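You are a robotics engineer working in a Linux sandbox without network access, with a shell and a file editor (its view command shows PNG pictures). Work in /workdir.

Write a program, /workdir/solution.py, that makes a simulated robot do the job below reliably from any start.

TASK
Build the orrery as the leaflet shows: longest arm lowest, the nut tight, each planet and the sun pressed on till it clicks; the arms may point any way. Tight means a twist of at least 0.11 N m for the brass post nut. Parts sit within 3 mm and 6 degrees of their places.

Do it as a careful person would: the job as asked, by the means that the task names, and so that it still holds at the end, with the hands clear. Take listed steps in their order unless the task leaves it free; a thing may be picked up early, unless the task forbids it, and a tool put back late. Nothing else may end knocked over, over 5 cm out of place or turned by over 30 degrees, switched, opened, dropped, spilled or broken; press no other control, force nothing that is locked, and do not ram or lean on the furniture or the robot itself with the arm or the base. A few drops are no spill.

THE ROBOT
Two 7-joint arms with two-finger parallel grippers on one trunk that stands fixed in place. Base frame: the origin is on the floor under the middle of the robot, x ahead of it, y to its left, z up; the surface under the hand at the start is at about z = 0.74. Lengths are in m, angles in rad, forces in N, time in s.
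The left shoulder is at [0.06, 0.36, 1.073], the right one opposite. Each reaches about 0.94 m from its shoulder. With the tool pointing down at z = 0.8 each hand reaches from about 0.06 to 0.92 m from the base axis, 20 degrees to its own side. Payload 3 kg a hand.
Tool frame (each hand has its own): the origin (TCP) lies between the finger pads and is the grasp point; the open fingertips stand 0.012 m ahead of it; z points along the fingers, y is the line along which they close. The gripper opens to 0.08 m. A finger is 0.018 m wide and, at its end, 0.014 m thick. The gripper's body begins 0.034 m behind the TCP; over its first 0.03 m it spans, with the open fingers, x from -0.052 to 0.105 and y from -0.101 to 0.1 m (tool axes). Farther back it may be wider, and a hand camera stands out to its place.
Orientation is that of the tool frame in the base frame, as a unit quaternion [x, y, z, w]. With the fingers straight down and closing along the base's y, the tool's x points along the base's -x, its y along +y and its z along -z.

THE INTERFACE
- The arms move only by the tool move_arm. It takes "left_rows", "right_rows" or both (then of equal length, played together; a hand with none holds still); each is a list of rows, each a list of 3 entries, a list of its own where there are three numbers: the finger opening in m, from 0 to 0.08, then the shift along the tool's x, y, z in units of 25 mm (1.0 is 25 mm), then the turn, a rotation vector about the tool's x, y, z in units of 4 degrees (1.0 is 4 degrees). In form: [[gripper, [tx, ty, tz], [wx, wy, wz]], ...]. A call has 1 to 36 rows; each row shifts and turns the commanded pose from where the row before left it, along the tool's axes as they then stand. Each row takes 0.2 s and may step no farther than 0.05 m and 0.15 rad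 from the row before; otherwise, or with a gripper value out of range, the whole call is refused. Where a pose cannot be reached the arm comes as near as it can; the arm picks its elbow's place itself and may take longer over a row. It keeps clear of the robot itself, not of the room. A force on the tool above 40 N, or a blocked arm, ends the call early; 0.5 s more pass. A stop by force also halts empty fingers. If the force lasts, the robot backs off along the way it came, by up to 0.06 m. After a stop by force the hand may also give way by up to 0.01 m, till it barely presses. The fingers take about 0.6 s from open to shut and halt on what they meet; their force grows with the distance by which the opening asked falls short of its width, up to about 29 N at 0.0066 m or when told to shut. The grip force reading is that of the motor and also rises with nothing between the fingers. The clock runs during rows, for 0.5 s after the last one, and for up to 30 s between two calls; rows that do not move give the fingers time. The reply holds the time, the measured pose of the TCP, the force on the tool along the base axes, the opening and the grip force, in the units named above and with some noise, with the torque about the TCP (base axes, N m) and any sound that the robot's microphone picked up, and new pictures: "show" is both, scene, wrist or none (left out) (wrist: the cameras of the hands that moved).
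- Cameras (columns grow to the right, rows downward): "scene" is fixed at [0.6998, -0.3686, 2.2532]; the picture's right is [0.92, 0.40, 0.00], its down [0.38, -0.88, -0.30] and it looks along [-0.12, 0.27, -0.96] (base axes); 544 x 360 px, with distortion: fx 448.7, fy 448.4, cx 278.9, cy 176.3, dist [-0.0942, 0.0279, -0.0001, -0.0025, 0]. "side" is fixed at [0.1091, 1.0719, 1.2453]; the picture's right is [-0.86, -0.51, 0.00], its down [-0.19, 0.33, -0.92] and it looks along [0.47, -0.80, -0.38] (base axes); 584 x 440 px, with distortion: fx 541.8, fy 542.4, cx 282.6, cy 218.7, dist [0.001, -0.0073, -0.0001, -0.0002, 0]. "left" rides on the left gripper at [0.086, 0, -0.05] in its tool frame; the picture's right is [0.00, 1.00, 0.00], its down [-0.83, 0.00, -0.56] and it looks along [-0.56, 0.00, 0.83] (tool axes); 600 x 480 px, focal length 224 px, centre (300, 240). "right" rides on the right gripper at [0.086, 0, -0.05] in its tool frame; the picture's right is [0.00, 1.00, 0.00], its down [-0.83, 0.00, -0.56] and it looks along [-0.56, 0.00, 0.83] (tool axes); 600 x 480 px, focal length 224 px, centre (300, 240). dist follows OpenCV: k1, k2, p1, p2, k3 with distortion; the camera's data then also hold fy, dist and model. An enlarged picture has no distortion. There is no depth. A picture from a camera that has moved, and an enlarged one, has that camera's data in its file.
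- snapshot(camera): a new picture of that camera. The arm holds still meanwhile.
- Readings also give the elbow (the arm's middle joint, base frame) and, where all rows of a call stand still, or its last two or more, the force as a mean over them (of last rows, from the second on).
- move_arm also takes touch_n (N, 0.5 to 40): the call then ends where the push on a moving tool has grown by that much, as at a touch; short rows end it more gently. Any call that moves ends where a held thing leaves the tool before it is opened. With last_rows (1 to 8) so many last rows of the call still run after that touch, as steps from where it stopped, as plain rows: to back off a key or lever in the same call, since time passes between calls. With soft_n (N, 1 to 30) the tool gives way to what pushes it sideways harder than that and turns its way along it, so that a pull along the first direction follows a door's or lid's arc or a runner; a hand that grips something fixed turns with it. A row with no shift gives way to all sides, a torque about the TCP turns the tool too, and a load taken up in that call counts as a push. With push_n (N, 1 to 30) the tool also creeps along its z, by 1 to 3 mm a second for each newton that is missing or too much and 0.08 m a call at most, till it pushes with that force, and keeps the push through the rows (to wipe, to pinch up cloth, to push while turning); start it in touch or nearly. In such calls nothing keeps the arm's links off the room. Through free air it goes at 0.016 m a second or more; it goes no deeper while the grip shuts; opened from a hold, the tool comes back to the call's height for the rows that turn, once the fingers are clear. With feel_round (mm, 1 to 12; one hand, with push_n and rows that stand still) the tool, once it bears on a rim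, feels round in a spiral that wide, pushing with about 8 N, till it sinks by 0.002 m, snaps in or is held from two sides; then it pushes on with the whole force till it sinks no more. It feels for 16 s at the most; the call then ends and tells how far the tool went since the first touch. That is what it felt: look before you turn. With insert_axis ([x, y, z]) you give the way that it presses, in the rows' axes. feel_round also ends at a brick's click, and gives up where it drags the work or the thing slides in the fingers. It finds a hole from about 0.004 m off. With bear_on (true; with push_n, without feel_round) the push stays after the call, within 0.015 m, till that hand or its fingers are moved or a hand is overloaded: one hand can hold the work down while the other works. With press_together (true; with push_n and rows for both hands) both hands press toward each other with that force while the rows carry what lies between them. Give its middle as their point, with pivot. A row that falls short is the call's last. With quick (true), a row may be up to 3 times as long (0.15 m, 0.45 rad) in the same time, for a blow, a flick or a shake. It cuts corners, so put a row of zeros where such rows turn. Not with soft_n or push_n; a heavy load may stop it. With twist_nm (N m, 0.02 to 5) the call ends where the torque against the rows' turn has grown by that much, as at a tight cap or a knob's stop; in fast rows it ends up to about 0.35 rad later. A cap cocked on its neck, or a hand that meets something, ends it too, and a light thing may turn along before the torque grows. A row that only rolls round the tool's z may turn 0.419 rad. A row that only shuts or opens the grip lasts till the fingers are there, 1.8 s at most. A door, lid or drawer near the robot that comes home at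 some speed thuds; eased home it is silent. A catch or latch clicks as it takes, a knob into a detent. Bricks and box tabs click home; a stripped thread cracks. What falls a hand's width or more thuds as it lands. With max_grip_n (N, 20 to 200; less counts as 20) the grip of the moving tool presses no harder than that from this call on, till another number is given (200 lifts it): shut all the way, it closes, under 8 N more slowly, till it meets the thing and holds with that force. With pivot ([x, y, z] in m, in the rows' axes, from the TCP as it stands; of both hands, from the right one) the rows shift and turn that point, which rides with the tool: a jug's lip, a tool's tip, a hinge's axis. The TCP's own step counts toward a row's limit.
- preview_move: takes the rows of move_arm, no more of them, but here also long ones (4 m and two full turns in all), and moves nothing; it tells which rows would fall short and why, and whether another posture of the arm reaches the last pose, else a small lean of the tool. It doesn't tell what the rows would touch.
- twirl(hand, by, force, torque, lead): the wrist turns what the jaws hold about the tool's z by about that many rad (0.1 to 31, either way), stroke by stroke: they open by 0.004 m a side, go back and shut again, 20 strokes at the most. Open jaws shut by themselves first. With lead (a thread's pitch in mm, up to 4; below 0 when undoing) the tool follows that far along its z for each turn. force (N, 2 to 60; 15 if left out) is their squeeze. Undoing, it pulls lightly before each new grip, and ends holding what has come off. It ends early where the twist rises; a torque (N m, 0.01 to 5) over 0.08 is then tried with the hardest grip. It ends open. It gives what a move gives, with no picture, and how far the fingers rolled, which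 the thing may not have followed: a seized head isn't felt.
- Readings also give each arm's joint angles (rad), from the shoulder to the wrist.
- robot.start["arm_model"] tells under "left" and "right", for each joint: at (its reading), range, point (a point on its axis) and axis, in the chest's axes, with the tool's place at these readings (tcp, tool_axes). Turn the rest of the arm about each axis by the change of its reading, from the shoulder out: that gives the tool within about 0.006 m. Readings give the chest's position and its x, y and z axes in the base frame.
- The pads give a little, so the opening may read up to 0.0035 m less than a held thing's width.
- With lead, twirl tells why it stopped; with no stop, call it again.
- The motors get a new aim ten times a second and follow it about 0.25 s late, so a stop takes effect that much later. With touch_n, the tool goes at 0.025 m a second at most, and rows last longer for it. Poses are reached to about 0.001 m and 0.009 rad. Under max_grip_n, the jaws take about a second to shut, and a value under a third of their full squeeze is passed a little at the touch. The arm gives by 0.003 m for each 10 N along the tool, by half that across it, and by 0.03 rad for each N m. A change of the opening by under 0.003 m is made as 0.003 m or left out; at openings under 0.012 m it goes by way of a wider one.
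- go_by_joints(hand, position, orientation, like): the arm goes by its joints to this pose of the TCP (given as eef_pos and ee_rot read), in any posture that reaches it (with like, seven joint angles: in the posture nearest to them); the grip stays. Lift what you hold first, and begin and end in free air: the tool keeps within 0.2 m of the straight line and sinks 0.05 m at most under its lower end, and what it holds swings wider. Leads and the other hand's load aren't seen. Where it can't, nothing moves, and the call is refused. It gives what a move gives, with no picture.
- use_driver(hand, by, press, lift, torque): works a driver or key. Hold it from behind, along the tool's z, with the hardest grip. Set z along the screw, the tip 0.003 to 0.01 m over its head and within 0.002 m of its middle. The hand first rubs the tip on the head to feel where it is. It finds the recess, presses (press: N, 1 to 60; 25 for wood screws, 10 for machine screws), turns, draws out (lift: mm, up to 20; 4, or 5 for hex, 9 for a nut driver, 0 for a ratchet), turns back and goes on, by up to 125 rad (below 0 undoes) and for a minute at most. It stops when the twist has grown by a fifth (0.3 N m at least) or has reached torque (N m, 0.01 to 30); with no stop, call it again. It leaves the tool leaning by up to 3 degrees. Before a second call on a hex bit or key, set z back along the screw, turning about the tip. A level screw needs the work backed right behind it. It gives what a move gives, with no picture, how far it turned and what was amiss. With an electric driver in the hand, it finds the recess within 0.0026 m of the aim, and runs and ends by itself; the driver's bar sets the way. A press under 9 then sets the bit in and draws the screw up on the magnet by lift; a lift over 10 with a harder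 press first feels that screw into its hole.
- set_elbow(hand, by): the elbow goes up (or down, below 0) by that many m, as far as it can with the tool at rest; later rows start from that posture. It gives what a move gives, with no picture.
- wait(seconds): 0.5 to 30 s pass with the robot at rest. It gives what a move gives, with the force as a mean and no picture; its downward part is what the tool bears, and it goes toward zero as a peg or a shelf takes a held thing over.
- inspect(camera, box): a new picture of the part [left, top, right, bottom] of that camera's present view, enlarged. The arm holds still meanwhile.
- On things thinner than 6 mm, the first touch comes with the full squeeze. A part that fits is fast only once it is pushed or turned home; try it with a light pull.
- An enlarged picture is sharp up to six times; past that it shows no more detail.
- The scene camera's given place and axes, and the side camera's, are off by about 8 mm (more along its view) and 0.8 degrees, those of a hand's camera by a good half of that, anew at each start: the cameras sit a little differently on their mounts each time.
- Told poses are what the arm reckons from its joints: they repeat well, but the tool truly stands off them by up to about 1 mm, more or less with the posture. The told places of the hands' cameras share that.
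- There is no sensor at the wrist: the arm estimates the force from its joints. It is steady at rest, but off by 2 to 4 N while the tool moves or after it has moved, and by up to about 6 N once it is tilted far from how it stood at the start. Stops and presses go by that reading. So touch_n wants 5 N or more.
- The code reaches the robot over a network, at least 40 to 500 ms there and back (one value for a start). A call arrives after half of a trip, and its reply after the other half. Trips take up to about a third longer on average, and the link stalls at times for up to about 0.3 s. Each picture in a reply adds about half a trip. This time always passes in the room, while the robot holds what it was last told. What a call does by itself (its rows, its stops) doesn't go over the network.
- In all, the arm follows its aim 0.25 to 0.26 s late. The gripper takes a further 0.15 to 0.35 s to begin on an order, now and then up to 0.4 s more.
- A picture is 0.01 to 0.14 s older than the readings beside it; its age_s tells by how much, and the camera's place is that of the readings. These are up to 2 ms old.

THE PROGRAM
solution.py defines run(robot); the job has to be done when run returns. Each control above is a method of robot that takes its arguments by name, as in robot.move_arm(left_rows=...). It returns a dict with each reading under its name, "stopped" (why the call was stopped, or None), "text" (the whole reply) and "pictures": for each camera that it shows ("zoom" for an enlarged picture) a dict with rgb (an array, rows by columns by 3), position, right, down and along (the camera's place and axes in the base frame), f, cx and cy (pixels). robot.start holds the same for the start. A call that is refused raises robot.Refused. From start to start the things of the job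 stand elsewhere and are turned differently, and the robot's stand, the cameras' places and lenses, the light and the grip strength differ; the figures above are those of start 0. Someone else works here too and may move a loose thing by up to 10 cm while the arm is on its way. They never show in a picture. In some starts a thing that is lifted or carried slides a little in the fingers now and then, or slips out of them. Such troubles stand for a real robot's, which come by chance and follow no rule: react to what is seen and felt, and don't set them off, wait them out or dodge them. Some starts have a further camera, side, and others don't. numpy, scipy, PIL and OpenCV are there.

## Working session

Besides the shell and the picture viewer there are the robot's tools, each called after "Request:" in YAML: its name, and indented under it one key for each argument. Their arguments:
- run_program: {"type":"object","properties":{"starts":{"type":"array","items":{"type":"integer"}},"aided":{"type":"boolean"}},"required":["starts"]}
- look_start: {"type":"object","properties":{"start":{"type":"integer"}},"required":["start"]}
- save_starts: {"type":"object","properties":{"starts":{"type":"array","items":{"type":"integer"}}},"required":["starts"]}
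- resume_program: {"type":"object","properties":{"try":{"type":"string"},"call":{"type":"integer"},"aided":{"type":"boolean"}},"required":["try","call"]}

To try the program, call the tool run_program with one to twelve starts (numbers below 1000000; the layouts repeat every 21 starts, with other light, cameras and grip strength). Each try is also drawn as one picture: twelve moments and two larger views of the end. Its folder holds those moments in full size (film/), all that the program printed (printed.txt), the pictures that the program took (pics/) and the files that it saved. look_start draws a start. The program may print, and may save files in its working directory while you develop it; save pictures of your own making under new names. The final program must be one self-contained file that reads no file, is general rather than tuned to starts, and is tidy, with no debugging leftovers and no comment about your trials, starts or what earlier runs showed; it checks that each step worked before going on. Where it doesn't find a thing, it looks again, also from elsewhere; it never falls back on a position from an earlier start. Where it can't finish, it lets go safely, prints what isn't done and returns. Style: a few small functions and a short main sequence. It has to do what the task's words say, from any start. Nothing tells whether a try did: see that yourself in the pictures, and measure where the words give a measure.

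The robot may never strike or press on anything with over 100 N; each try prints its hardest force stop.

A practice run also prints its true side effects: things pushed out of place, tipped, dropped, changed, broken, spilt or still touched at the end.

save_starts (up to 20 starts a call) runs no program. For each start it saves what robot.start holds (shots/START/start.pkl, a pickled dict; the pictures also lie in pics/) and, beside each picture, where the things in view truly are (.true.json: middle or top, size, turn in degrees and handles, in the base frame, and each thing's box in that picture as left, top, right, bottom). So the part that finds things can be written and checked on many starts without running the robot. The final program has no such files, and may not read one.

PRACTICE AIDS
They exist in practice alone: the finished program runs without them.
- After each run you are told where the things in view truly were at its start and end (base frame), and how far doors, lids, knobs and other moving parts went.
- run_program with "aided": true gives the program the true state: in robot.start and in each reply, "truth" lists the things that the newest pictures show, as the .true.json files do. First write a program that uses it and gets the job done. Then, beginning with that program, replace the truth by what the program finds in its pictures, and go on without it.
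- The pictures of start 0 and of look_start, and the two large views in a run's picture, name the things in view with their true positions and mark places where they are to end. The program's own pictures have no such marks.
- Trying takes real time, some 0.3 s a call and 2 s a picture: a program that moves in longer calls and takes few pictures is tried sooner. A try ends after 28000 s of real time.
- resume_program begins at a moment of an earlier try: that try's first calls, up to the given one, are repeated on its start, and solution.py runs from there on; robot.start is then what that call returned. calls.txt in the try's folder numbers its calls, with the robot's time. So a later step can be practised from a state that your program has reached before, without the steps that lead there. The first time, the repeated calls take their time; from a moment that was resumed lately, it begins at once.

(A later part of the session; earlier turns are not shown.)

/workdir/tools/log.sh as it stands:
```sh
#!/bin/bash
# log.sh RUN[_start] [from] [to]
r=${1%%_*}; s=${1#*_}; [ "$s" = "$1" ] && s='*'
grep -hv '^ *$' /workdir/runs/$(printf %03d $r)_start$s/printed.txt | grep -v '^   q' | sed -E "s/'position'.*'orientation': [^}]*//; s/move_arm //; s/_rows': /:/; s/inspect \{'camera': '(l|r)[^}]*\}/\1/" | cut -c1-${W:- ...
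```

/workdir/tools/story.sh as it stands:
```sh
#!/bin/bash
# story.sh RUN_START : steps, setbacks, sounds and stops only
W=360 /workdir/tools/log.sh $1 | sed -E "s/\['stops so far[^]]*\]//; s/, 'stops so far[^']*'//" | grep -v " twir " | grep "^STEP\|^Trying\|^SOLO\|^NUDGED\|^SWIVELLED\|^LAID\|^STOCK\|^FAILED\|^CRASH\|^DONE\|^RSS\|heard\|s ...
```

Request:
run_program:
  starts: [126,128,133,137,139,141,143,144,146,132,145,127]

```text
start 126: the program ran to its end; ended at 2510 s after 1476 calls; force stops 0; side effects: none; picture: runs/066_start126/film.png
truly, at the start (base frame, m): orrery stand middle [0.478, 0.077, 0.811], turned -23.0 degrees; blue neptune arm middle [0.48, 0.342, 0.808], turned 0.0 degrees; teal uranus arm middle [0.468, -0.102, 0.802], turned 0.0 degrees; yellow saturn arm middle [0.71, 0.603, 0.787], turned -2.0 degrees; brown jupiter arm middle [0.575, -0.152, 0.789], turned 180.0 degrees; red mars arm middle [0.357, 0.478, 0.787], turned -40.0 degrees; green earth arm middle [0.324, -0.009, 0.772], turned 99.0 degrees; white venus arm middle [0.522, 0.252, 0.767], turned -135.0 degrees; grey mercury arm middle [0.534, -0.315, 0.771], turned -87.0 degrees; cream planet ring middle [0.623, -0.272, 0.76], turned -90.0 degrees; blue neptune ball middle [0.706, -0.306, 0.748], turned -32.0 degrees; teal uranus ball middle [0.429, 0.276, 0.749], turned -105.0 degrees; yellow saturn ball middle [0.334, -0.271, 0.758], turned 147.0 degrees; brown jupiter ball middle [0.718, 0.487, 0.753], turned -49.0 degrees; red mars ball middle [0.536, -0.401, 0.746], turned -143.0 degrees; green earth ball middle [0.395, 0.402, 0.756], turned 90.0 degrees
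truly, at the end (base frame, m): orrery stand middle [0.451, 0.134, 0.811], turned -26.0 degrees; blue neptune arm middle [0.343, 0.115, 0.834], turned -170.0 degrees; teal uranus arm middle [0.363, 0.091, 0.84], turned -154.0 degrees; yellow saturn arm middle [0.396, 0.191, 0.847], turned 133.0 degrees; brown jupiter arm middle [0.397, 0.11, 0.851], turned -156.0 degrees; red mars arm middle [0.411, 0.155, 0.861], turned 151.0 degrees; green earth arm middle [0.418, 0.12, 0.866], turned -157.0 degrees; white venus arm middle [0.475, 0.131, 0.874], turned -7.0 degrees; grey mercury arm middle [0.436, 0.142, 0.879], turned 151.0 degrees; cream planet ring middle [0.334, 0.252, 0.907], turned 173.0 degrees; blue neptune ball middle [0.226, 0.096, 0.897], turned -58.0 degrees; teal uranus ball middle [0.268, 0.045, 0.897], turned 52.0 degrees; yellow saturn ball middle [0.334, 0.253, 0.901], turned 158.0 degrees; brown jupiter ball middle [0.335, 0.083, 0.901], turned 55.0 degrees; red mars ball middle [0.363, 0.181, 0.903], turned -121.0 degrees; green earth ball middle [0.376, 0.104, 0.904], turned 54.0 degrees
380 left  
seated -0.0005 [-0.3  0.4 -0.5] 0.9 w0.99
DONE at call 1472
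#1473 t=2505 L go_b  [0.4072, 0.2582, 1.0703] y-161 p22 F [2, -1, 0] w 0.0418  
#1474 t=2507 L go_b  [0.3893, 0.306, 1.0962] y-104 p-1 F [1, 0, 2] w 0.0418  
#1475 t=2509 L go_b  [0.3657, 0.3468, 1.1121] y-51 p-8 F [1, 0, 1] w 0.0418  
#1476 t=2510 L go_b  [0.3402, 0.3803, 1.1204] y0 p0 F [-1, 0, 1] w 0.0418  
RSS 386 CPU 598

start 128: the program ran to its end; ended at 2437 s after 1480 calls; force stops 0; side effects: none; picture: runs/066_start128/film.png
truly, at the start (base frame, m): orrery stand middle [0.561, 0.159, 0.811], turned 59.0 degrees; blue neptune arm middle [0.58, 0.342, 0.808], turned 0.0 degrees; teal uranus arm middle [0.559, -0.074, 0.802], turned 0.0 degrees; yellow saturn arm middle [0.815, 0.366, 0.793], turned -1.0 degrees; brown jupiter arm middle [0.73, -0.162, 0.789], turned 14.0 degrees; red mars arm middle [0.512, 0.647, 0.778], turned 128.0 degrees; green earth arm middle [0.53, -0.384, 0.772], turned -101.0 degrees; white venus arm middle [0.642, 0.598, 0.771], turned 115.0 degrees; grey mercury arm middle [0.623, -0.288, 0.771], turned 76.0 degrees; cream planet ring middle [0.713, -0.245, 0.76], turned -90.0 degrees; blue neptune ball middle [0.407, -0.216, 0.748], turned 177.0 degrees; teal uranus ball middle [0.477, 0.384, 0.758], turned -147.0 degrees; yellow saturn ball middle [0.472, 0.018, 0.758], turned -51.0 degrees; brown jupiter ball middle [0.721, 0.295, 0.753], turned 176.0 degrees; red mars ball middle [0.463, -0.274, 0.755], turned -121.0 degrees; green earth ball middle [0.804, 0.558, 0.747], turned -105.0 degrees
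truly, at the end (base frame, m): orrery stand middle [0.561, 0.159, 0.811], turned 59.0 degrees; blue neptune arm middle [0.456, 0.189, 0.835], turned 164.0 degrees; teal uranus arm middle [0.472, 0.121, 0.84], turned -156.0 degrees; yellow saturn arm middle [0.494, 0.202, 0.846], turned 146.0 degrees; brown jupiter arm middle [0.506, 0.137, 0.851], turned -157.0 degrees; red mars arm middle [0.522, 0.183, 0.862], turned 147.0 degrees; green earth arm middle [0.527, 0.146, 0.866], turned -158.0 degrees; white venus arm middle [0.585, 0.153, 0.874], turned -13.0 degrees; grey mercury arm middle [0.547, 0.168, 0.879], turned 145.0 degrees; cream planet ring middle [0.42, 0.25, 0.905], turned -142.0 degrees; blue neptune ball middle [0.342, 0.22, 0.897], turned -127.0 degrees; teal uranus ball middle [0.375, 0.079, 0.898], turned 59.0 degrees; yellow saturn ball middle [0.42, 0.25, 0.899], turned -57.0 degrees; brown jupiter ball middle [0.444, 0.111, 0.901], turned 47.0 degrees; red mars ball middle [0.476, 0.211, 0.903], turned -57.0 degrees; green earth ball middle [0.486, 0.129, 0.904], turned 46.0 degrees
t  
seated -0.0001 [ 0.5 -0.3 -0.1] 0.5 w0.96
DONE at call 1476
#1477 t=2432 L go_b  [0.4568, 0.2916, 1.0848] y-137 p17 F [-1, -3, -1] w 0.0414  
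#1478 t=2433 L go_b  [0.4187, 0.3273, 1.1098] y-90 p1 F [0, -2, -1] w 0.0414  
#1479 t=2435 L go_b  [0.3779, 0.3578, 1.1213] y-44 p-5 F [0, -2, -1] w 0.0414  
#1480 t=2437 L go_b  [0.3405, 0.3802, 1.1202] y0 p0 F [-2, -2, -2] w 0.0414  
RSS 397 CPU 573

start 133: the program ran to its end; ended at 2949 s after 1443 calls; force stops 0; side effects: none; picture: runs/066_start133/film.png
truly, at the start (base frame, m): orrery stand middle [0.714, 0.038, 0.811], turned -87.0 degrees; blue neptune arm middle [0.68, 0.242, 0.808], turned 0.0 degrees; teal uranus arm middle [0.668, -0.202, 0.802], turned 0.0 degrees; yellow saturn arm middle [0.755, 0.292, 0.796], turned 180.0 degrees; brown jupiter arm middle [0.684, -0.521, 0.78], turned -26.0 degrees; red mars arm middle [0.606, 0.165, 0.778], turned -2.0 degrees; green earth arm middle [0.746, -0.119, 0.772], turned 106.0 degrees; white venus arm middle [0.551, 0.533, 0.767], turned 62.0 degrees; grey mercury arm middle [0.759, -0.291, 0.771], turned 23.0 degrees; cream planet ring middle [0.823, -0.372, 0.76], turned -90.0 degrees; blue neptune ball middle [0.689, -0.418, 0.757], turned 5.0 degrees; teal uranus ball middle [0.577, 0.104, 0.749], turned -161.0 degrees; yellow saturn ball middle [0.611, -0.104, 0.758], turned 155.0 degrees; brown jupiter ball middle [0.633, 0.397, 0.765], turned 56.0 degrees; red mars ball middle [0.925, -0.393, 0.746], turned 47.0 degrees; green earth ball middle [0.842, 0.086, 0.747], turned 89.0 degrees
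truly, at the end (base frame, m): orrery stand middle [0.714, 0.038, 0.811], turned -87.0 degrees; blue neptune arm middle [0.604, 0.037, 0.835], turned -180.0 degrees; teal uranus arm middle [0.628, -0.008, 0.84], turned -152.0 degrees; yellow saturn arm middle [0.641, 0.069, 0.846], turned 156.0 degrees; brown jupiter arm middle [0.663, 0.007, 0.851], turned -149.0 degrees; red mars arm middle [0.672, 0.055, 0.862], turned 157.0 degrees; green earth arm middle [0.682, 0.021, 0.866], turned -151.0 degrees; white venus arm middle [0.739, 0.039, 0.874], turned 3.0 degrees; grey mercury arm middle [0.699, 0.044, 0.879], turned 157.0 degrees; cream planet ring middle [0.559, 0.104, 0.905], turned -12.0 degrees; blue neptune ball middle [0.487, 0.036, 0.896], turned -43.0 degrees; teal uranus ball middle [0.535, -0.057, 0.898], turned 36.0 degrees; yellow saturn ball middle [0.56, 0.104, 0.899], turned 69.0 degrees; brown jupiter ball middle [0.605, -0.027, 0.901], turned -176.0 degrees; red mars ball middle [0.621, 0.075, 0.904], turned 27.0 degrees; green earth ball middle [0.643, 0.0, 0.904], turned 113.0 degrees
8 left  
seated -0.0002 [ 0.1 -0.2 -0.2] 0.9 w0.99
DONE at call 1439
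#1440 t=2942 L go_b  [0.5897, 0.1712, 1.1298] y-160 p16 F [1, 1, -2] w 0.0414  
#1441 t=2944 L go_b  [0.52, 0.2646, 1.173] y-105 p-1 F [0, 0, -2] w 0.0414  
#1442 t=2946 L go_b  [0.4284, 0.3361, 1.1698] y-52 p-6 F [1, 0, -2] w 0.0414  
#1443 t=2949 L go_b  [0.3401, 0.3804, 1.1198] y0 p-0 F [0, -1, -1] w 0.0414  
RSS 387 CPU 634

start 137: the program ran to its end; ended at 2409 s after 1386 calls; force stops 0; side effects: none; picture: runs/066_start137/film.png
truly, at the start (base frame, m): orrery stand middle [0.558, 0.11, 0.811], turned -88.0 degrees; blue neptune arm middle [0.53, 0.342, 0.808], turned 0.0 degrees; teal uranus arm middle [0.518, -0.102, 0.802], turned 0.0 degrees; yellow saturn arm middle [0.565, 0.235, 0.787], turned -172.0 degrees; brown jupiter arm middle [0.681, 0.004, 0.78], turned 94.0 degrees; red mars arm middle [0.425, 0.121, 0.778], turned -97.0 degrees; green earth arm middle [0.409, -0.164, 0.781], turned 23.0 degrees; white venus arm middle [0.581, 0.586, 0.772], turned 55.0 degrees; grey mercury arm middle [0.863, -0.168, 0.762], turned 18.0 degrees; cream planet ring middle [0.673, -0.272, 0.76], turned -90.0 degrees; blue neptune ball middle [0.603, -0.316, 0.759], turned 91.0 degrees; teal uranus ball middle [0.459, 0.493, 0.758], turned 143.0 degrees; yellow saturn ball middle [0.74, -0.319, 0.758], turned -3.0 degrees; brown jupiter ball middle [0.506, 0.594, 0.753], turned -49.0 degrees; red mars ball middle [0.675, -0.174, 0.755], turned -76.0 degrees; green earth ball middle [0.399, 0.223, 0.747], turned 89.0 degrees
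truly, at the end (base frame, m): orrery stand middle [0.558, 0.11, 0.811], turned -88.0 degrees; blue neptune arm middle [0.448, 0.111, 0.834], turned 179.0 degrees; teal uranus arm middle [0.471, 0.065, 0.84], turned -152.0 degrees; yellow saturn arm middle [0.485, 0.142, 0.846], turned 155.0 degrees; brown jupiter arm middle [0.506, 0.081, 0.851], turned -151.0 degrees; red mars arm middle [0.515, 0.128, 0.861], turned 156.0 degrees; green earth arm middle [0.525, 0.093, 0.866], turned -153.0 degrees; white venus arm middle [0.582, 0.111, 0.874], turned 3.0 degrees; grey mercury arm middle [0.543, 0.118, 0.879], turned 148.0 degrees; cream planet ring middle [0.404, 0.178, 0.906], turned -90.0 degrees; blue neptune ball middle [0.33, 0.113, 0.897], turned -41.0 degrees; teal uranus ball middle [0.377, 0.016, 0.898], turned -156.0 degrees; yellow saturn ball middle [0.405, 0.178, 0.9], turned 65.0 degrees; brown jupiter ball middle [0.446, 0.049, 0.901], turned 61.0 degrees; red mars ball middle [0.466, 0.149, 0.904], turned -45.0 degrees; green earth ball middle [0.485, 0.074, 0.904], turned -131.0 degrees
t  
seated -0.0000 [ 0.1  0.  -0. ] 3.8 w0.97
DONE at call 1382
#1383 t=2403 L go_b  [0.4522, 0.2306, 1.0858] y-148 p16 F [-1, -1, -2] w 0.0414  
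#1384 t=2405 L go_b  [0.4205, 0.2921, 1.1126] y-97 p-1 F [-1, -1, -1] w 0.0414  
#1385 t=2407 L go_b  [0.3809, 0.3427, 1.1234] y-48 p-6 F [2, 0, -2] w 0.0414  
#1386 t=2409 L go_b  [0.3405, 0.3799, 1.1204] y0 p0 F [0, -2, -2] w 0.0414  
RSS 397 CPU 556

start 139: the program ran to its end; ended at 3230 s after 1832 calls; force stops 0; side effects: none; picture: runs/066_start139/film.png
truly, at the start (base frame, m): orrery stand middle [0.623, 0.127, 0.811], turned -94.0 degrees; blue neptune arm middle [0.58, 0.342, 0.808], turned 0.0 degrees; teal uranus arm middle [0.565, -0.116, 0.802], turned -4.0 degrees; yellow saturn arm middle [0.77, 0.411, 0.795], turned -178.0 degrees; brown jupiter arm middle [0.676, -0.008, 0.78], turned 161.0 degrees; red mars arm middle [0.416, 0.549, 0.778], turned 92.0 degrees; green earth arm middle [0.484, -0.182, 0.781], turned -145.0 degrees; white venus arm middle [0.696, 0.489, 0.776], turned 82.0 degrees; grey mercury arm middle [0.463, 0.038, 0.762], turned 152.0 degrees; cream planet ring middle [0.708, -0.296, 0.76], turned -94.0 degrees; blue neptune ball middle [0.482, -0.346, 0.748], turned 174.0 degrees; teal uranus ball middle [0.735, 0.313, 0.755], turned -98.0 degrees; yellow saturn ball middle [0.551, -0.248, 0.765], turned 130.0 degrees; brown jupiter ball middle [0.782, 0.532, 0.753], turned -122.0 degrees; red mars ball middle [0.524, -0.349, 0.746], turned -140.0 degrees; green earth ball middle [0.51, 0.307, 0.75], turned 74.0 degrees
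truly, at the end (base frame, m): orrery stand middle [0.604, 0.106, 0.811], turned -97.0 degrees; blue neptune arm middle [0.495, 0.105, 0.834], turned -179.0 degrees; teal uranus arm middle [0.514, 0.07, 0.841], turned -158.0 degrees; yellow saturn arm middle [0.541, 0.155, 0.846], turned 142.0 degrees; brown jupiter arm middle [0.555, 0.073, 0.851], turned -145.0 degrees; red mars arm middle [0.565, 0.13, 0.862], turned 148.0 degrees; green earth arm middle [0.57, 0.094, 0.866], turned -161.0 degrees; white venus arm middle [0.629, 0.102, 0.874], turned -8.0 degrees; grey mercury arm middle [0.589, 0.112, 0.879], turned 157.0 degrees; cream planet ring middle [0.471, 0.208, 0.905], turned -103.0 degrees; blue neptune ball middle [0.377, 0.104, 0.896], turned -33.0 degrees; teal uranus ball middle [0.415, 0.032, 0.899], turned 172.0 degrees; yellow saturn ball middle [0.472, 0.208, 0.899], turned -74.0 degrees; brown jupiter ball middle [0.498, 0.035, 0.902], turned 13.0 degrees; red mars ball middle [0.519, 0.157, 0.904], turned -131.0 degrees; green earth ball middle [0.528, 0.08, 0.903], turned -11.0 degrees
 pic425 left  
seated -0.0001 [ 0.6 -0.4 -0.1] 1.3 w0.97
DONE at call 1828
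#1829 t=3225 L go_b  [0.521, 0.2637, 1.0952] y-139 p23 F [0, 0, 0] w 0.0158  
#1830 t=3227 L go_b  [0.4623, 0.3122, 1.1319] y-90 p2 F [0, 0, 0] w 0.0158  
#1831 t=3228 L go_b  [0.3982, 0.352, 1.1389] y-44 p-5 F [3, -2, 0] w 0.0158  
#1832 t=3230 L go_b  [0.3399, 0.38, 1.1201] y0 p-0 F [1, -1, 0] w 0.0158  
RSS 385 CPU 742

start 141: the simulator could not run this start; take another

start 143: the program ran to its end; ended at 2289 s after 1383 calls; force stops 0; side effects: none; picture: runs/066_start143/film.png
truly, at the start (base frame, m): orrery stand middle [0.588, 0.146, 0.811], turned -25.0 degrees; blue neptune arm middle [0.58, 0.342, 0.808], turned 0.0 degrees; teal uranus arm middle [0.586, -0.151, 0.802], turned 3.0 degrees; yellow saturn arm middle [0.596, 0.281, 0.787], turned -179.0 degrees; brown jupiter arm middle [0.56, -0.016, 0.78], turned -153.0 degrees; red mars arm middle [0.685, 0.487, 0.787], turned 97.0 degrees; green earth arm middle [0.531, -0.254, 0.781], turned 3.0 degrees; white venus arm middle [0.753, 0.499, 0.776], turned -133.0 degrees; grey mercury arm middle [0.502, -0.378, 0.771], turned -165.0 degrees; cream planet ring middle [0.748, -0.314, 0.76], turned -87.0 degrees; blue neptune ball middle [0.623, -0.387, 0.748], turned -47.0 degrees; teal uranus ball middle [0.527, 0.452, 0.758], turned -151.0 degrees; yellow saturn ball middle [0.684, -0.224, 0.767], turned 80.0 degrees; brown jupiter ball middle [0.544, 0.619, 0.753], turned -71.0 degrees; red mars ball middle [0.446, 0.072, 0.746], turned 127.0 degrees; green earth ball middle [0.505, 0.404, 0.756], turned 164.0 degrees
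truly, at the end (base frame, m): orrery stand middle [0.588, 0.146, 0.811], turned -25.0 degrees; blue neptune arm middle [0.478, 0.15, 0.835], turned 178.0 degrees; teal uranus arm middle [0.5, 0.105, 0.84], turned -154.0 degrees; yellow saturn arm middle [0.517, 0.183, 0.846], turned 152.0 degrees; brown jupiter arm middle [0.536, 0.118, 0.851], turned -151.0 degrees; red mars arm middle [0.546, 0.166, 0.862], turned 153.0 degrees; green earth arm middle [0.555, 0.13, 0.866], turned -153.0 degrees; white venus arm middle [0.612, 0.144, 0.874], turned -5.0 degrees; grey mercury arm middle [0.573, 0.154, 0.879], turned 153.0 degrees; cream planet ring middle [0.438, 0.222, 0.905], turned 3.0 degrees; blue neptune ball middle [0.361, 0.155, 0.897], turned -99.0 degrees; teal uranus ball middle [0.404, 0.06, 0.898], turned 53.0 degrees; yellow saturn ball middle [0.438, 0.222, 0.899], turned -37.0 degrees; brown jupiter ball middle [0.476, 0.086, 0.901], turned 65.0 degrees; red mars ball middle [0.498, 0.189, 0.904], turned -57.0 degrees; green earth ball middle [0.515, 0.111, 0.904], turned 57.0 degrees
ft  
seated -0.0002 [-0.1 -0.6 -0.2] 0.3 w0.98
DONE at call 1379
#1380 t=2284 L go_b  [0.4733, 0.261, 1.0915] y-149 p17 F [0, -2, -3] w 0.0416  
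#1381 t=2286 L go_b  [0.431, 0.3105, 1.1176] y-98 p1 F [-1, -2, -1] w 0.0416  
#1382 t=2288 L go_b  [0.3842, 0.3496, 1.1272] y-49 p-5 F [-1, -1, -2] w 0.0416  
#1383 t=2289 L go_b  [0.3401, 0.3802, 1.1202] y0 p-0 F [-1, 0, -2] w 0.0416  
RSS 386 CPU 528

start 144: the program ran to its end; ended at 2831 s after 1377 calls; force stops 0; side effects: none; picture: runs/066_start144/film.png
truly, at the start (base frame, m): orrery stand middle [0.499, 0.148, 0.811], turned -89.0 degrees; blue neptune arm middle [0.48, 0.342, 0.808], turned 0.0 degrees; teal uranus arm middle [0.461, -0.111, 0.802], turned -2.0 degrees; yellow saturn arm middle [0.662, 0.417, 0.796], turned 15.0 degrees; brown jupiter arm middle [0.566, -0.165, 0.789], turned 178.0 degrees; red mars arm middle [0.348, 0.587, 0.778], turned 54.0 degrees; green earth arm middle [0.373, 0.049, 0.772], turned -84.0 degrees; white venus arm middle [0.621, 0.164, 0.767], turned -104.0 degrees; grey mercury arm middle [0.536, -0.415, 0.762], turned 142.0 degrees; cream planet ring middle [0.61, -0.286, 0.76], turned -92.0 degrees; blue neptune ball middle [0.572, -0.027, 0.748], turned 150.0 degrees; teal uranus ball middle [0.687, 0.557, 0.749], turned 34.0 degrees; yellow saturn ball middle [0.666, -0.232, 0.758], turned 85.0 degrees; brown jupiter ball middle [0.326, 0.309, 0.753], turned -83.0 degrees; red mars ball middle [0.396, -0.232, 0.755], turned -126.0 degrees; green earth ball middle [0.392, 0.526, 0.756], turned 21.0 degrees
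truly, at the end (base frame, m): orrery stand middle [0.499, 0.148, 0.811], turned -89.0 degrees; blue neptune arm middle [0.391, 0.127, 0.834], turned -169.0 degrees; teal uranus arm middle [0.419, 0.092, 0.841], turned -145.0 degrees; yellow saturn arm middle [0.426, 0.181, 0.846], turned 155.0 degrees; brown jupiter arm middle [0.447, 0.12, 0.851], turned -151.0 degrees; red mars arm middle [0.457, 0.167, 0.861], turned 155.0 degrees; green earth arm middle [0.466, 0.132, 0.866], turned -153.0 degrees; white venus arm middle [0.523, 0.148, 0.874], turned 1.0 degrees; grey mercury arm middle [0.483, 0.155, 0.879], turned 155.0 degrees; cream planet ring middle [0.346, 0.216, 0.905], turned -86.0 degrees; blue neptune ball middle [0.276, 0.103, 0.897], turned -39.0 degrees; teal uranus ball middle [0.332, 0.032, 0.898], turned 58.0 degrees; yellow saturn ball middle [0.346, 0.217, 0.899], turned 56.0 degrees; brown jupiter ball middle [0.386, 0.088, 0.902], turned -167.0 degrees; red mars ball middle [0.407, 0.188, 0.903], turned -48.0 degrees; green earth ball middle [0.426, 0.112, 0.904], turned 85.0 degrees
pic332 left  
seated -0.0002 [-0.3 -0.3 -0.2] 0.9 w0.98
DONE at call 1373
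#1374 t=2824 L go_b  [0.4014, 0.241, 1.0774] y-160 p16 F [1, 0, 0] w 0.0412  
#1375 t=2827 L go_b  [0.387, 0.2939, 1.0995] y-105 p-0 F [1, 1, 0] w 0.0412  
#1376 t=2829 L go_b  [0.366, 0.3409, 1.1132] y-52 p-5 F [1, 2, 1] w 0.0412  
#1377 t=2831 L go_b  [0.3399, 0.3804, 1.1205] y0 p-0 F [0, 2, 0] w 0.0412  
RSS 387 CPU 618

start 146: the program ran to its end; ended at 2905 s after 1514 calls; force stops 0; side effects: none; picture: runs/066_start146/film.png
truly, at the start (base frame, m): orrery stand middle [0.639, 0.095, 0.811], turned 165.0 degrees; blue neptune arm middle [0.57, 0.34, 0.808], turned -1.0 degrees; teal uranus arm middle [0.567, -0.128, 0.802], turned -2.0 degrees; yellow saturn arm middle [0.647, 0.388, 0.796], turned 179.0 degrees; brown jupiter arm middle [0.807, -0.275, 0.78], turned -93.0 degrees; red mars arm middle [0.651, 0.576, 0.785], turned -33.0 degrees; green earth arm middle [0.526, -0.238, 0.781], turned 68.0 degrees; white venus arm middle [0.703, 0.471, 0.776], turned 67.0 degrees; grey mercury arm middle [0.688, -0.196, 0.771], turned -89.0 degrees; cream planet ring middle [0.714, -0.304, 0.76], turned -92.0 degrees; blue neptune ball middle [0.485, 0.042, 0.748], turned 112.0 degrees; teal uranus ball middle [0.629, 0.254, 0.749], turned 19.0 degrees; yellow saturn ball middle [0.538, -0.357, 0.758], turned 148.0 degrees; brown jupiter ball middle [0.777, 0.511, 0.755], turned 177.0 degrees; red mars ball middle [0.491, -0.378, 0.746], turned -54.0 degrees; green earth ball middle [0.462, 0.623, 0.747], turned -100.0 degrees
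truly, at the end (base frame, m): orrery stand middle [0.639, 0.095, 0.811], turned 165.0 degrees; blue neptune arm middle [0.53, 0.092, 0.834], turned -179.0 degrees; teal uranus arm middle [0.557, 0.042, 0.84], turned -147.0 degrees; yellow saturn arm middle [0.575, 0.141, 0.847], turned 143.0 degrees; brown jupiter arm middle [0.592, 0.059, 0.851], turned -142.0 degrees; red mars arm middle [0.595, 0.108, 0.861], turned 163.0 degrees; green earth arm middle [0.609, 0.075, 0.866], turned -145.0 degrees; white venus arm middle [0.664, 0.097, 0.874], turned 5.0 degrees; grey mercury arm middle [0.623, 0.1, 0.879], turned 162.0 degrees; cream planet ring middle [0.504, 0.192, 0.907], turned -101.0 degrees; blue neptune ball middle [0.412, 0.088, 0.896], turned -37.0 degrees; teal uranus ball middle [0.468, -0.014, 0.898], turned 75.0 degrees; yellow saturn ball middle [0.504, 0.192, 0.901], turned 171.0 degrees; brown jupiter ball middle [0.537, 0.019, 0.901], turned -178.0 degrees; red mars ball middle [0.543, 0.122, 0.903], turned -94.0 degrees; green earth ball middle [0.572, 0.05, 0.904], turned 96.0 degrees
363 left  
seated -0.0002 [ 0.2 -0.4 -0.2] 2.7 w0.98
DONE at call 1510
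#1511 t=2899 L go_b  [0.5511, 0.2546, 1.105] y-139 p23 F [0, -2, -3] w 0.0414  
#1512 t=2901 L go_b  [0.4837, 0.308, 1.1452] y-90 p2 F [1, -2, -2] w 0.0414  
#1513 t=2903 L go_b  [0.4082, 0.3508, 1.1496] y-44 p-6 F [1, -1, 0] w 0.0414  
#1514 t=2905 L go_b  [0.3404, 0.38, 1.1204] y0 p-0 F [0, -2, 0] w 0.0414  
RSS 385 CPU 610

start 132: the program ran to its end; ended at 2334 s after 1411 calls; force stops 0; side effects: none; picture: runs/066_start132/film.png
truly, at the start (base frame, m): orrery stand middle [0.503, 0.124, 0.811], turned -31.0 degrees; blue neptune arm middle [0.48, 0.342, 0.808], turned 0.0 degrees; teal uranus arm middle [0.468, -0.102, 0.802], turned 0.0 degrees; yellow saturn arm middle [0.641, 0.553, 0.796], turned 79.0 degrees; brown jupiter arm middle [0.575, -0.152, 0.789], turned 180.0 degrees; red mars arm middle [0.464, 0.545, 0.787], turned 94.0 degrees; green earth arm middle [0.54, -0.022, 0.772], turned 170.0 degrees; white venus arm middle [0.517, 0.268, 0.767], turned -1.0 degrees; grey mercury arm middle [0.349, -0.323, 0.771], turned -170.0 degrees; cream planet ring middle [0.623, -0.272, 0.76], turned -90.0 degrees; blue neptune ball middle [0.561, -0.254, 0.757], turned 25.0 degrees; teal uranus ball middle [0.673, 0.401, 0.749], turned 100.0 degrees; yellow saturn ball middle [0.491, -0.384, 0.758], turned 160.0 degrees; brown jupiter ball middle [0.395, 0.518, 0.762], turned -118.0 degrees; red mars ball middle [0.442, -0.398, 0.746], turned 45.0 degrees; green earth ball middle [0.435, 0.383, 0.756], turned 175.0 degrees
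truly, at the end (base frame, m): orrery stand middle [0.503, 0.124, 0.811], turned -31.0 degrees; blue neptune arm middle [0.394, 0.116, 0.834], turned -176.0 degrees; teal uranus arm middle [0.427, 0.063, 0.841], turned -141.0 degrees; yellow saturn arm middle [0.436, 0.167, 0.846], turned 147.0 degrees; brown jupiter arm middle [0.45, 0.099, 0.851], turned -154.0 degrees; red mars arm middle [0.464, 0.149, 0.861], turned 147.0 degrees; green earth arm middle [0.469, 0.113, 0.866], turned -162.0 degrees; white venus arm middle [0.527, 0.119, 0.874], turned -12.0 degrees; grey mercury arm middle [0.489, 0.133, 0.879], turned 146.0 degrees; cream planet ring middle [0.362, 0.215, 0.906], turned -93.0 degrees; blue neptune ball middle [0.276, 0.108, 0.897], turned 22.0 degrees; teal uranus ball middle [0.345, -0.003, 0.898], turned 176.0 degrees; yellow saturn ball middle [0.362, 0.215, 0.9], turned 93.0 degrees; brown jupiter ball middle [0.388, 0.071, 0.901], turned -162.0 degrees; red mars ball middle [0.419, 0.177, 0.903], turned -155.0 degrees; green earth ball middle [0.426, 0.1, 0.903], turned 61.0 degrees
6 left  
seated 0.0003 [-0.1 -0.5  0.3] 4.9 w0.96
DONE at call 1407
#1408 t=2328 L go_b  [0.4305, 0.2327, 1.0764] y-161 p22 F [0, 0, -1] w 0.0416  
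#1409 t=2330 L go_b  [0.4059, 0.2913, 1.1043] y-105 p-0 F [0, 1, -1] w 0.0416  
#1410 t=2332 L go_b  [0.374, 0.3403, 1.1187] y-52 p-7 F [0, 2, -1] w 0.0416  
#1411 t=2334 L go_b  [0.3397, 0.3801, 1.1203] y0 p-0 F [-1, 0, 0] w 0.0416  
RSS 397 CPU 549

start 145: the program ran to its end; ended at 3141 s after 1577 calls; force stops 1, the hardest at 40 N; side effects: none; picture: runs/066_start145/film.png
truly, at the start (base frame, m): orrery stand middle [0.592, 0.067, 0.811], turned 33.0 degrees; blue neptune arm middle [0.58, 0.292, 0.808], turned 0.0 degrees; teal uranus arm middle [0.568, -0.152, 0.802], turned 0.0 degrees; yellow saturn arm middle [0.881, 0.413, 0.787], turned -76.0 degrees; brown jupiter arm middle [0.58, -0.091, 0.78], turned -164.0 degrees; red mars arm middle [0.528, 0.343, 0.787], turned 166.0 degrees; green earth arm middle [0.472, -0.223, 0.781], turned -140.0 degrees; white venus arm middle [0.451, 0.233, 0.767], turned -146.0 degrees; grey mercury arm middle [0.439, -0.041, 0.762], turned 102.0 degrees; cream planet ring middle [0.723, -0.322, 0.76], turned -90.0 degrees; blue neptune ball middle [0.579, -0.304, 0.757], turned 71.0 degrees; teal uranus ball middle [0.644, 0.508, 0.758], turned 31.0 degrees; yellow saturn ball middle [0.487, -0.396, 0.758], turned 141.0 degrees; brown jupiter ball middle [0.592, 0.544, 0.753], turned 35.0 degrees; red mars ball middle [0.797, -0.356, 0.746], turned -35.0 degrees; green earth ball middle [0.683, 0.398, 0.756], turned 102.0 degrees
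truly, at the end (base frame, m): orrery stand middle [0.592, 0.067, 0.811], turned 33.0 degrees; blue neptune arm middle [0.482, 0.056, 0.834], turned -175.0 degrees; teal uranus arm middle [0.512, 0.011, 0.84], turned -144.0 degrees; yellow saturn arm middle [0.519, 0.101, 0.846], turned 154.0 degrees; brown jupiter arm middle [0.542, 0.034, 0.851], turned -146.0 degrees; red mars arm middle [0.549, 0.085, 0.862], turned 156.0 degrees; green earth arm middle [0.56, 0.05, 0.866], turned -151.0 degrees; white venus arm middle [0.616, 0.064, 0.874], turned -7.0 degrees; grey mercury arm middle [0.576, 0.073, 0.879], turned 160.0 degrees; cream planet ring middle [0.439, 0.138, 0.906], turned -12.0 degrees; blue neptune ball middle [0.365, 0.044, 0.897], turned -30.0 degrees; teal uranus ball middle [0.425, -0.05, 0.898], turned 13.0 degrees; yellow saturn ball middle [0.44, 0.138, 0.9], turned 9.0 degrees; brown jupiter ball middle [0.486, -0.003, 0.901], turned 64.0 degrees; red mars ball middle [0.5, 0.106, 0.904], turned -51.0 degrees; green earth ball middle [0.521, 0.028, 0.904], turned 58.0 degrees
66 left  
seated -0.0003 [ 0.3 -0.2 -0.3] 3.3 w0.99
DONE at call 1573
#1574 t=3135 L go_b  [0.4845, 0.2016, 1.098] y-148 p16 F [1, -2, -3] w 0.0413  
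#1575 t=3137 L go_b  [0.4433, 0.2759, 1.1268] y-98 p1 F [0, -2, -2] w 0.0413  
#1576 t=3139 L go_b  [0.3919, 0.3355, 1.1339] y-48 p-4 F [0, -2, 0] w 0.0413  
#1577 t=3141 L go_b  [0.34, 0.3798, 1.1205] y0 p-0 F [1, -2, 0] w 0.0413  
RSS 387 CPU 599

start 127: the program ran to its end; ended at 2586 s after 1487 calls; force stops 0; side effects: none; picture: runs/066_start127/film.png
truly, at the start (base frame, m): orrery stand middle [0.602, 0.115, 0.811], turned 12.0 degrees; blue neptune arm middle [0.58, 0.342, 0.808], turned 0.0 degrees; teal uranus arm middle [0.568, -0.102, 0.802], turned 0.0 degrees; yellow saturn arm middle [0.655, 0.392, 0.796], turned 180.0 degrees; brown jupiter arm middle [0.909, -0.241, 0.78], turned -89.0 degrees; red mars arm middle [0.518, 0.442, 0.787], turned 0.0 degrees; green earth arm middle [0.608, -0.152, 0.781], turned -14.0 degrees; white venus arm middle [0.644, 0.282, 0.767], turned 163.0 degrees; grey mercury arm middle [0.45, -0.195, 0.771], turned -141.0 degrees; cream planet ring middle [0.723, -0.272, 0.76], turned -90.0 degrees; blue neptune ball middle [0.471, -0.346, 0.748], turned -21.0 degrees; teal uranus ball middle [0.574, 0.282, 0.749], turned -3.0 degrees; yellow saturn ball middle [0.537, -0.03, 0.758], turned 61.0 degrees; brown jupiter ball middle [0.525, 0.258, 0.753], turned -17.0 degrees; red mars ball middle [0.776, -0.012, 0.746], turned -163.0 degrees; green earth ball middle [0.49, 0.227, 0.747], turned 124.0 degrees
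truly, at the end (base frame, m): orrery stand middle [0.602, 0.115, 0.811], turned 12.0 degrees; blue neptune arm middle [0.492, 0.117, 0.835], turned 179.0 degrees; teal uranus arm middle [0.513, 0.075, 0.841], turned -156.0 degrees; yellow saturn arm middle [0.537, 0.161, 0.846], turned 144.0 degrees; brown jupiter arm middle [0.546, 0.094, 0.851], turned -159.0 degrees; red mars arm middle [0.564, 0.141, 0.862], turned 145.0 degrees; green earth arm middle [0.567, 0.104, 0.866], turned -162.0 degrees; white venus arm middle [0.626, 0.112, 0.874], turned -7.0 degrees; grey mercury arm middle [0.588, 0.125, 0.879], turned 144.0 degrees; cream planet ring middle [0.464, 0.211, 0.905], turned -83.0 degrees; blue neptune ball middle [0.374, 0.119, 0.897], turned -39.0 degrees; teal uranus ball middle [0.417, 0.033, 0.898], turned 58.0 degrees; yellow saturn ball middle [0.465, 0.211, 0.899], turned 97.0 degrees; brown jupiter ball middle [0.483, 0.071, 0.901], turned 75.0 degrees; red mars ball middle [0.519, 0.171, 0.903], turned 31.0 degrees; green earth ball middle [0.525, 0.091, 0.904], turned -136.0 degrees
ic359 left  
seated -0.0003 [ 0.  -0.4 -0.3] 0.9 w0.99
DONE at call 1483
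#1484 t=2581 L go_b  [0.4933, 0.2552, 1.0957] y-149 p16 F [0, -2, 2] w 0.0415  
#1485 t=2583 L go_b  [0.4445, 0.3077, 1.124] y-97 p0 F [2, -4, 1] w 0.0415  
#1486 t=2584 L go_b  [0.3906, 0.3498, 1.1321] y-48 p-5 F [1, -3, 1] w 0.0415  
#1487 t=2586 L go_b  [0.34, 0.3798, 1.1204] y0 p0 F [1, -3, 2] w 0.0415  
RSS 400 CPU 607
```

```bash
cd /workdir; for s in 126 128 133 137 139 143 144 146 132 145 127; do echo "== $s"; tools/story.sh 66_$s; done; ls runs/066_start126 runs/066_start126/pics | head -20
```

```text
== 126
STOCK missing [] |neptune arm 80 LAID !stand is not where it was. |uranus arm 168 |saturn arm 225 |jupiter arm 282 |mars arm 345 |earth arm 383 |venus arm 437 |mercury arm 493 @511R stopped !mercury arm has left fingers. |nut 560 |sun 621 |mars 686 LAID SOLO |earth 773 |venus 839 |mercury 923 SOLO !mercury did not click. SOLO !mercury has clicked but is not seen in its place. |neptune 1031 |uranus 1130 |saturn 1203 |jupiter 1279 @1348R pop !jupiter did not click. |ring 1415 DONE at call 1472 RSS 386 CPU 598 
== 128
STOCK missing [] |neptune arm 85 |uranus arm 143 |saturn arm 197 LAID |jupiter arm 285 |mars arm 349 |earth arm 402 |venus arm 461 |mercury arm 516 |nut 578 LAID |sun 692 |mars 759 |earth 833 |venus 913 |mercury 1010 LAID |neptune 1107 |uranus 1192 |saturn 1271 |jupiter 1351 |ring 1434 DONE at call 1476 RSS 397 CPU 573 
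== 133
STOCK missing [] |neptune arm 85 2x LAID @177L stopped !neptune arm has left fingers. |uranus arm 229 |saturn arm 280 |jupiter arm 329 |mars arm 384 !mars arm cannot be lined up. |earth arm 477 |venus arm 521 |mercury arm 569 |nut 646 LAID |sun 735 |mars 799 |earth 879 LAID SOLO |venus 952 |mercury 1021 SOLO |neptune 1079 |uranus 1152 |saturn 1226 |jupiter 1300 LAID |ring 1392 DONE at call 1439 RSS 387 CPU 634 
== 137
STOCK missing [] |neptune arm 82 LAID |uranus arm 170 |saturn arm 227 |jupiter arm 276 |mars arm 342 LAID |earth arm 405 |venus arm 458 |mercury arm 503 |nut 547 LAID @603L stopped @613L stopped |sun 666 |mars 738 |earth 810 LAID |venus 901 |mercury 980 SOLO |neptune 1029 |uranus 1103 |saturn 1169 !saturn has turned too far. |jupiter 1269 |ring 1338 DONE at call 1382 RSS 397 CPU 556 
== 139
STOCK missing [] |neptune arm 82 LAID |uranus arm 166 |saturn arm 226 |jupiter arm 268 |mars arm 326 |earth arm 376 |venus arm 427 |mercury arm 497 |nut 543 |sun 611 |mars 681 @697R stopped !fingers did not get mars. |earth 782 LAID SOLO |venus 860 |mercury 935 SOLO @953L thud !mercury has left fingers. LAID |neptune 1062 |uranus 1135 LAID @1189L stopped !uranus has left fingers. LAID |saturn 1298 @1321L stopped !saturn has left fingers. @1322L stopped !left arm was stopped: stopped (left hand): held thing left tool; commanded pose is now measured one. SWIVELLED earth arm 10 True LAID |jupiter 1440 !jupiter did not click. 2x LAID 2x !jupiter did not click. |ring 1779 DONE at call 1828 RSS 385 CPU 742 
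== 143
STOCK missing [] |neptune arm 81 LAID |uranus arm 182 |saturn arm 242 |jupiter arm 276 |mars arm 332 |earth arm 384 |venus arm 449 |mercury arm 500 |nut 561 LAID |sun 656 |mars 724 |earth 799 |venus 857 |mercury 939 SOLO |neptune 993 LAID |uranus 1089 |saturn 1168 |jupiter 1254 |ring 1322 DONE at call 1379 RSS 386 CPU 528 
== 144
STOCK missing [] |neptune arm 77 LAID |uranus arm 150 LAID |saturn arm 245 LAID |jupiter arm 334 |mars arm 387 |earth arm 433 |venus arm 479 |mercury arm 526 |nut 586 LAID |sun 673 |mars 742 |earth 817 LAID |venus 909 |mercury 984 SOLO |neptune 1044 |uranus 1109 |saturn 1182 |jupiter 1263 |ring 1327 DONE at call 1373 RSS 387 CPU 618 
== 146
STOCK missing [] |neptune arm 82 2x LAID |uranus arm 200 |saturn arm 257 |jupiter arm 305 |mars arm 356 |earth arm 400 |venus arm 453 |mercury arm 503 |nut 552 @582L stopped @596L stopped !nut cannot be made out. LAID |sun 698 |mars 765 LAID SOLO !mars has turned too far. SOLO |earth 862 |venus 930 |mercury 1008 SOLO |neptune 1071 LAID |uranus 1173 |saturn 1262 |jupiter 1341 LAID |ring 1465 DONE at call 1510 RSS 385 CPU 610 
== 132
STOCK missing [] |neptune arm 75 LAID |uranus arm 143 |saturn arm 200 |jupiter arm 254 |mars arm 314 |earth arm 363 |venus arm 413 |mercury arm 459 |nut 516 |sun 574 |mars 633 LAID |earth 747 |venus 820 |mercury 909 LAID SOLO |neptune 1003 |uranus 1094 |saturn 1171 |jupiter 1235 |ring 1366 DONE at call 1407 RSS 397 CPU 549 
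== 145
STOCK missing [] |neptune arm 80 LAID |uranus arm 155 |saturn arm 207 LAID |jupiter arm 271 |mars arm 328 |earth arm 377 |venus arm 431 |mercury arm 482 |nut 546 |sun 615 |mars 680 |earth 751 |venus 821 |mercury 892 SOLO |neptune 964 LAID |uranus 1051 LAID |saturn 1159 !fingers did not get saturn arm. |jupiter 1278 @1293L stopped 2x !jupiter did not click. !jupiter has turned too far. LAID SWIVELLED saturn arm -15 True SWIVELLED mars arm -13 True |ring 1532 DONE at call 1573 RSS 387 CPU 599 
== 127
STOCK missing [] |neptune arm 82 |uranus arm 130 |saturn arm 180 |jupiter arm 229 |mars arm 305 |earth arm 350 |venus arm 410 |mercury arm 457 |nut 505 LAID |sun 591 |mars 655 2x NUDGED mars |earth 783 LAID |venus 902 |mercury 997 LAID |neptune 1098 LAID |uranus 1185 |saturn 1255 |jupiter 1350 |ring 1441 DONE at call 1483 RSS 400 CPU 607 
runs/066_start126:
calls.txt
film
film.png
log.pkl
pics
printed.txt
solution.py

runs/066_start126/pics:
000_left.json
000_left.png
000_right.json
000_right.png
000_scene.json
000_scene.png
000_side.json
000_side.png
003_zoom.json
003_zoom.png
```

```bash
cd /workdir && cat tools/span.sh; for s in 126 139; do echo "== $s"; grep -n "^dial\|^STEP\|^Trying" runs/066_start$s/printed.txt | cut -c1-100 | sed -E 's/^[0-9]+://' | tr '\n' ';' ; echo; done; echo; C=130 tools/span.sh 66_145 1278 1312
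```

```text
#!/bin/bash
# span.sh RUN from to : compact log between two call numbers (with pic numbers)
W=260 /workdir/tools/log.sh $1 | awk -v a=$2 -v b=$3 '/^#[0-9]/{n=substr($1,2)+0} n>=a&&n<=b' | sed -E "s/\{.touch_n.: ([0-9]+)\}/T\1/; s/ t=[0-9]+//; s/  +/ /g; s/, /,/g; s/\b0\.([0-9]{3})[0-9]?/.\1/g; s/ go_b/ go/; s/ move / /; s/ F \[[^]]*\]//; s/REFUSED.*/REFUSED/; s/^#[0-9]+ (pic[0-9]+) (.).*/\1\2/; s/Trying again: /!/; s/ w [0-9.]+//" | cut -c1-${C:-110} | tr '\n' ';' | sed 's/ ;/;/g'; echo
== 126
STEP neptune arm at call 80;Trying again: the stand is not where it was.;dial [0.4547 0.1372] [];dial [0.4556 0.1376] [];STEP uranus arm at call 168;dial [0.4556 0.1378] [-162];STEP saturn arm at call 225;dial [0.4561 0.1382] [-162, -146];STEP jupiter arm at call 282;dial [0.4555 0.1378] [-162, -146, 131];STEP mars arm at call 345;dial [0.456  0.1381] [-163, -146, 131, -149];STEP earth arm at call 383;dial [0.4557 0.1378] [-163, -147, 131, -150, 150];STEP venus arm at call 437;dial [0.4557 0.1379] [-163, -147, 131, -149, 150, -147];STEP mercury arm at call 493;Trying again: the mercury arm has left the fingers.;dial [0.4562 0.1377] [-163, -147, 131, -150, 150, -147, 0];STEP nut at call 560;dial [0.4558 0.1377] [-163, -147, 131, -150, 149, -147, 0, 150];dial [0.4565 0.1378] [-165, -149, 131, -150, 150, -148, 0, 150];STEP sun at call 621;dial [0.4555 0.1379] [-165, -149, 134, -152, 152, -151, -3, 147];STEP mars at call 686;dial [0.4563 0.1371] [-165, -149, 134, -152, 153, -151, -3, 148];STEP earth at call 773;dial [0.4561 0.1376] [-165, -149, 134, -152, 153, -151, -4, 148];STEP venus at call 839;dial [0.4556 0.1371] [-166, -150, 133, -153, 153, -152, -2, 149];STEP mercury at call 923;Trying again: the mercury did not click.;dial [0.4551 0.1376] [-166, -150, 135, -153, 152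, -154, -4, 148];dial [0.4558 0.1374] [-167, -151, 134, -153, 153, -155, -4, 150];Trying again: the mercury has clicked but is not seen in its place.;dial [0.4559 0.1374] [-167, -151, 134, -153, 152, -154, -5, 150];STEP neptune at call 1031;dial [0.4565 0.1377] [-167, -151, 134, -153, 152, -155, -6, 152];STEP uranus at call 1130;dial [0.456  0.1379] [-167, -151, 134, -153, 152, -156, -6, 151];STEP saturn at call 1203;dial [0.4561 0.1376] [-168, -152, 134, -153, 153, -156, -6, 152];STEP jupiter at call 1279;Trying again: the jupiter did not click.;dial [0.4514 0.1342] [-170, -153, 133, -156, 151, -157, -7, 151];dial [0.4517 0.1348] [-171, -154, 132, -156, 150, -158, -7, 151];STEP ring at call 1415;dial [0.4517 0.1344] [-171, -154, 133, -156, 150, -158, -7, 151];
== 139
STEP neptune arm at call 82;dial [0.6222 0.1273] [];STEP uranus arm at call 166;dial [0.6225 0.127 ] [-179];STEP saturn arm at call 226;dial [0.6233 0.127 ] [-179, -154];STEP jupiter arm at call 268;dial [0.6225 0.1269] [-179, -154, 150];STEP mars arm at call 326;dial [0.6234 0.127 ] [-179, -154, 150, -150];STEP earth arm at call 376;dial [0.6221 0.1274] [-179, -153, 150, -150, 149];STEP venus arm at call 427;dial [0.6235 0.1271] [-179, -154, 150, -150, 149, -150];STEP mercury arm at call 497;dial [0.6226 0.1269] [-178, -153, 150, -150, 149, -150, 2];STEP nut at call 543;dial [0.6228 0.1274] [-178, -154, 150, -150, 149, -150, 1, 151];dial [0.623  0.1271] [-178, -153, 150, -150, 150, -151, 0, 150];STEP sun at call 611;dial [0.6229 0.127 ] [-177, -153, 150, -150, 149, -159, -4, 147];STEP mars at call 681;Trying again: the fingers did not get the mars.;dial [0.6231 0.127 ] [-177, -153, 149, -150, 150, -159, -5, 148];STEP earth at call 782;dial [0.6231 0.1271] [-177, -153, 149, -149, 149, -158, -4, 150];STEP venus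 at call 860;dial [0.6234 0.1271] [-177, -153, 149, -148, 150, -159, -5, 149];STEP mercury at call 935;Trying again: the mercury has left the fingers.;dial [0.6233 0.1273] [-176, -152, 149, -147, 150, -159, -4, 150];STEP neptune at call 1062;dial [0.6225 0.1271] [-176, -152, 149, -147, 149, -159, -5, 149];STEP uranus at call 1135;Trying again: the uranus has left the fingers.;dial [0.6227 0.1278] [-176, -152, 149, -146, 150, -160, -5, 149];STEP saturn at call 1298;Trying again: the saturn has left the fingers.;Trying again: the left arm was stopped: stopped (left hand): the held thing left the tool; the ;dial [0.6231 0.1271] [-176, -152, 149, -146, 151, -155, 0, 152];dial [0.6231 0.1271] [-175, -152, 149, -147, 149, -155, -3, 150];STEP jupiter at call 1440;Trying again: the jupiter did not click.;dial [0.6234 0.1278] [-175, -151, 150, -145, 150, -158, -3, 151];Trying again: the jupiter did not click.;dial [0.604  0.1057] [-180, -157, 142, -147, 148, -160, -8, 154];Trying again: the jupiter did not click.;dial [0.6043 0.1059] [-180, -158, 141, -146, 148, -160, -7, 156];dial [0.6042 0.1058] [-180, -158, 141, -145, 147, -161, -8, 156];STEP ring at call 1779;dial [0.6042 0.1056] [-179, -158, 141, -146, 148, -160, -8, 156];

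pic303l;seated .000 [-0.1 0.1 0.4] 0.4 w0.75;STEP jupiter at call 1278;#1279 L go [.658,.559,.894] y-165 p30;pic304l;#1281 L go [.654,.561,.894] y-118 p13;#1282 L go [.644,.561,.896] y-67 p-8;#1283 L go [.630,.555,.899] y-20 p-12;#1284 L go [.611,.544,.904] y28 p-0;#1285 L go [.588,.527,.908] y75 p10;pic305l;close jupiter True 0.76 [.588 .541 .757] 58;#1287 L [.588,.527,.908] y75 p10 cpu6;#1288 L go [.589,.529,.890] y31 p8;#1289 L go [.591,.532,.873] y-13 p3;#1290 L go [.591,.535,.856] y-58 p-3;#1291 L go [.590,.537,.839] y-102 p-8;#1292 L go [.588,.540,.823] y-146 p-11;#1293 L T9 [.588,.540,.763] y-146 p-11 ['stopped in row 4 (left hand): the force on the tool passed its limit at 40 N (the reading;#1294 L [.588,.540,.763] y-146 p-11;#1295 L T12 [.588,.540,.823] y-146 p-11;#1296 L go [.633,0.44,.809] y-146 p-11;#1297 R [.339,-.379,1.1192] y0 p-0;#1298 R go [.426,-.270,1.088] y-16 p-31;#1299 R go [.502,-.144,.999] y-35 p-67;#1300 R go [.523,-.038,.851] y-45 p-98;pic306r;#1302 L go [.611,.240,.902] y-119 p10;#1303 L go [.490,-.002,1.0334] y-105 p46;#1304 L go [.490,-.001,.942] y-105 p47;pic307l;pic308r;held 2.1 [-0.7 -2.2 0.3];base 0.96;miss* [-0.41 0.95 22.92] 2.8 w0.83 [0.8 1.4 1.8];#1307 L [.488,-.004,.931] y-105 p44 cpu4;#1308 L [.490,-.002,.922] y-105 p44;pic309l;pic310r;miss [0.02 0.42 2.74] 0.2 w0.80;#1311 L [.487,-.005,.930] y-105 p44;#1312 L [.490,-.002,.921] y-105 p44;
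```

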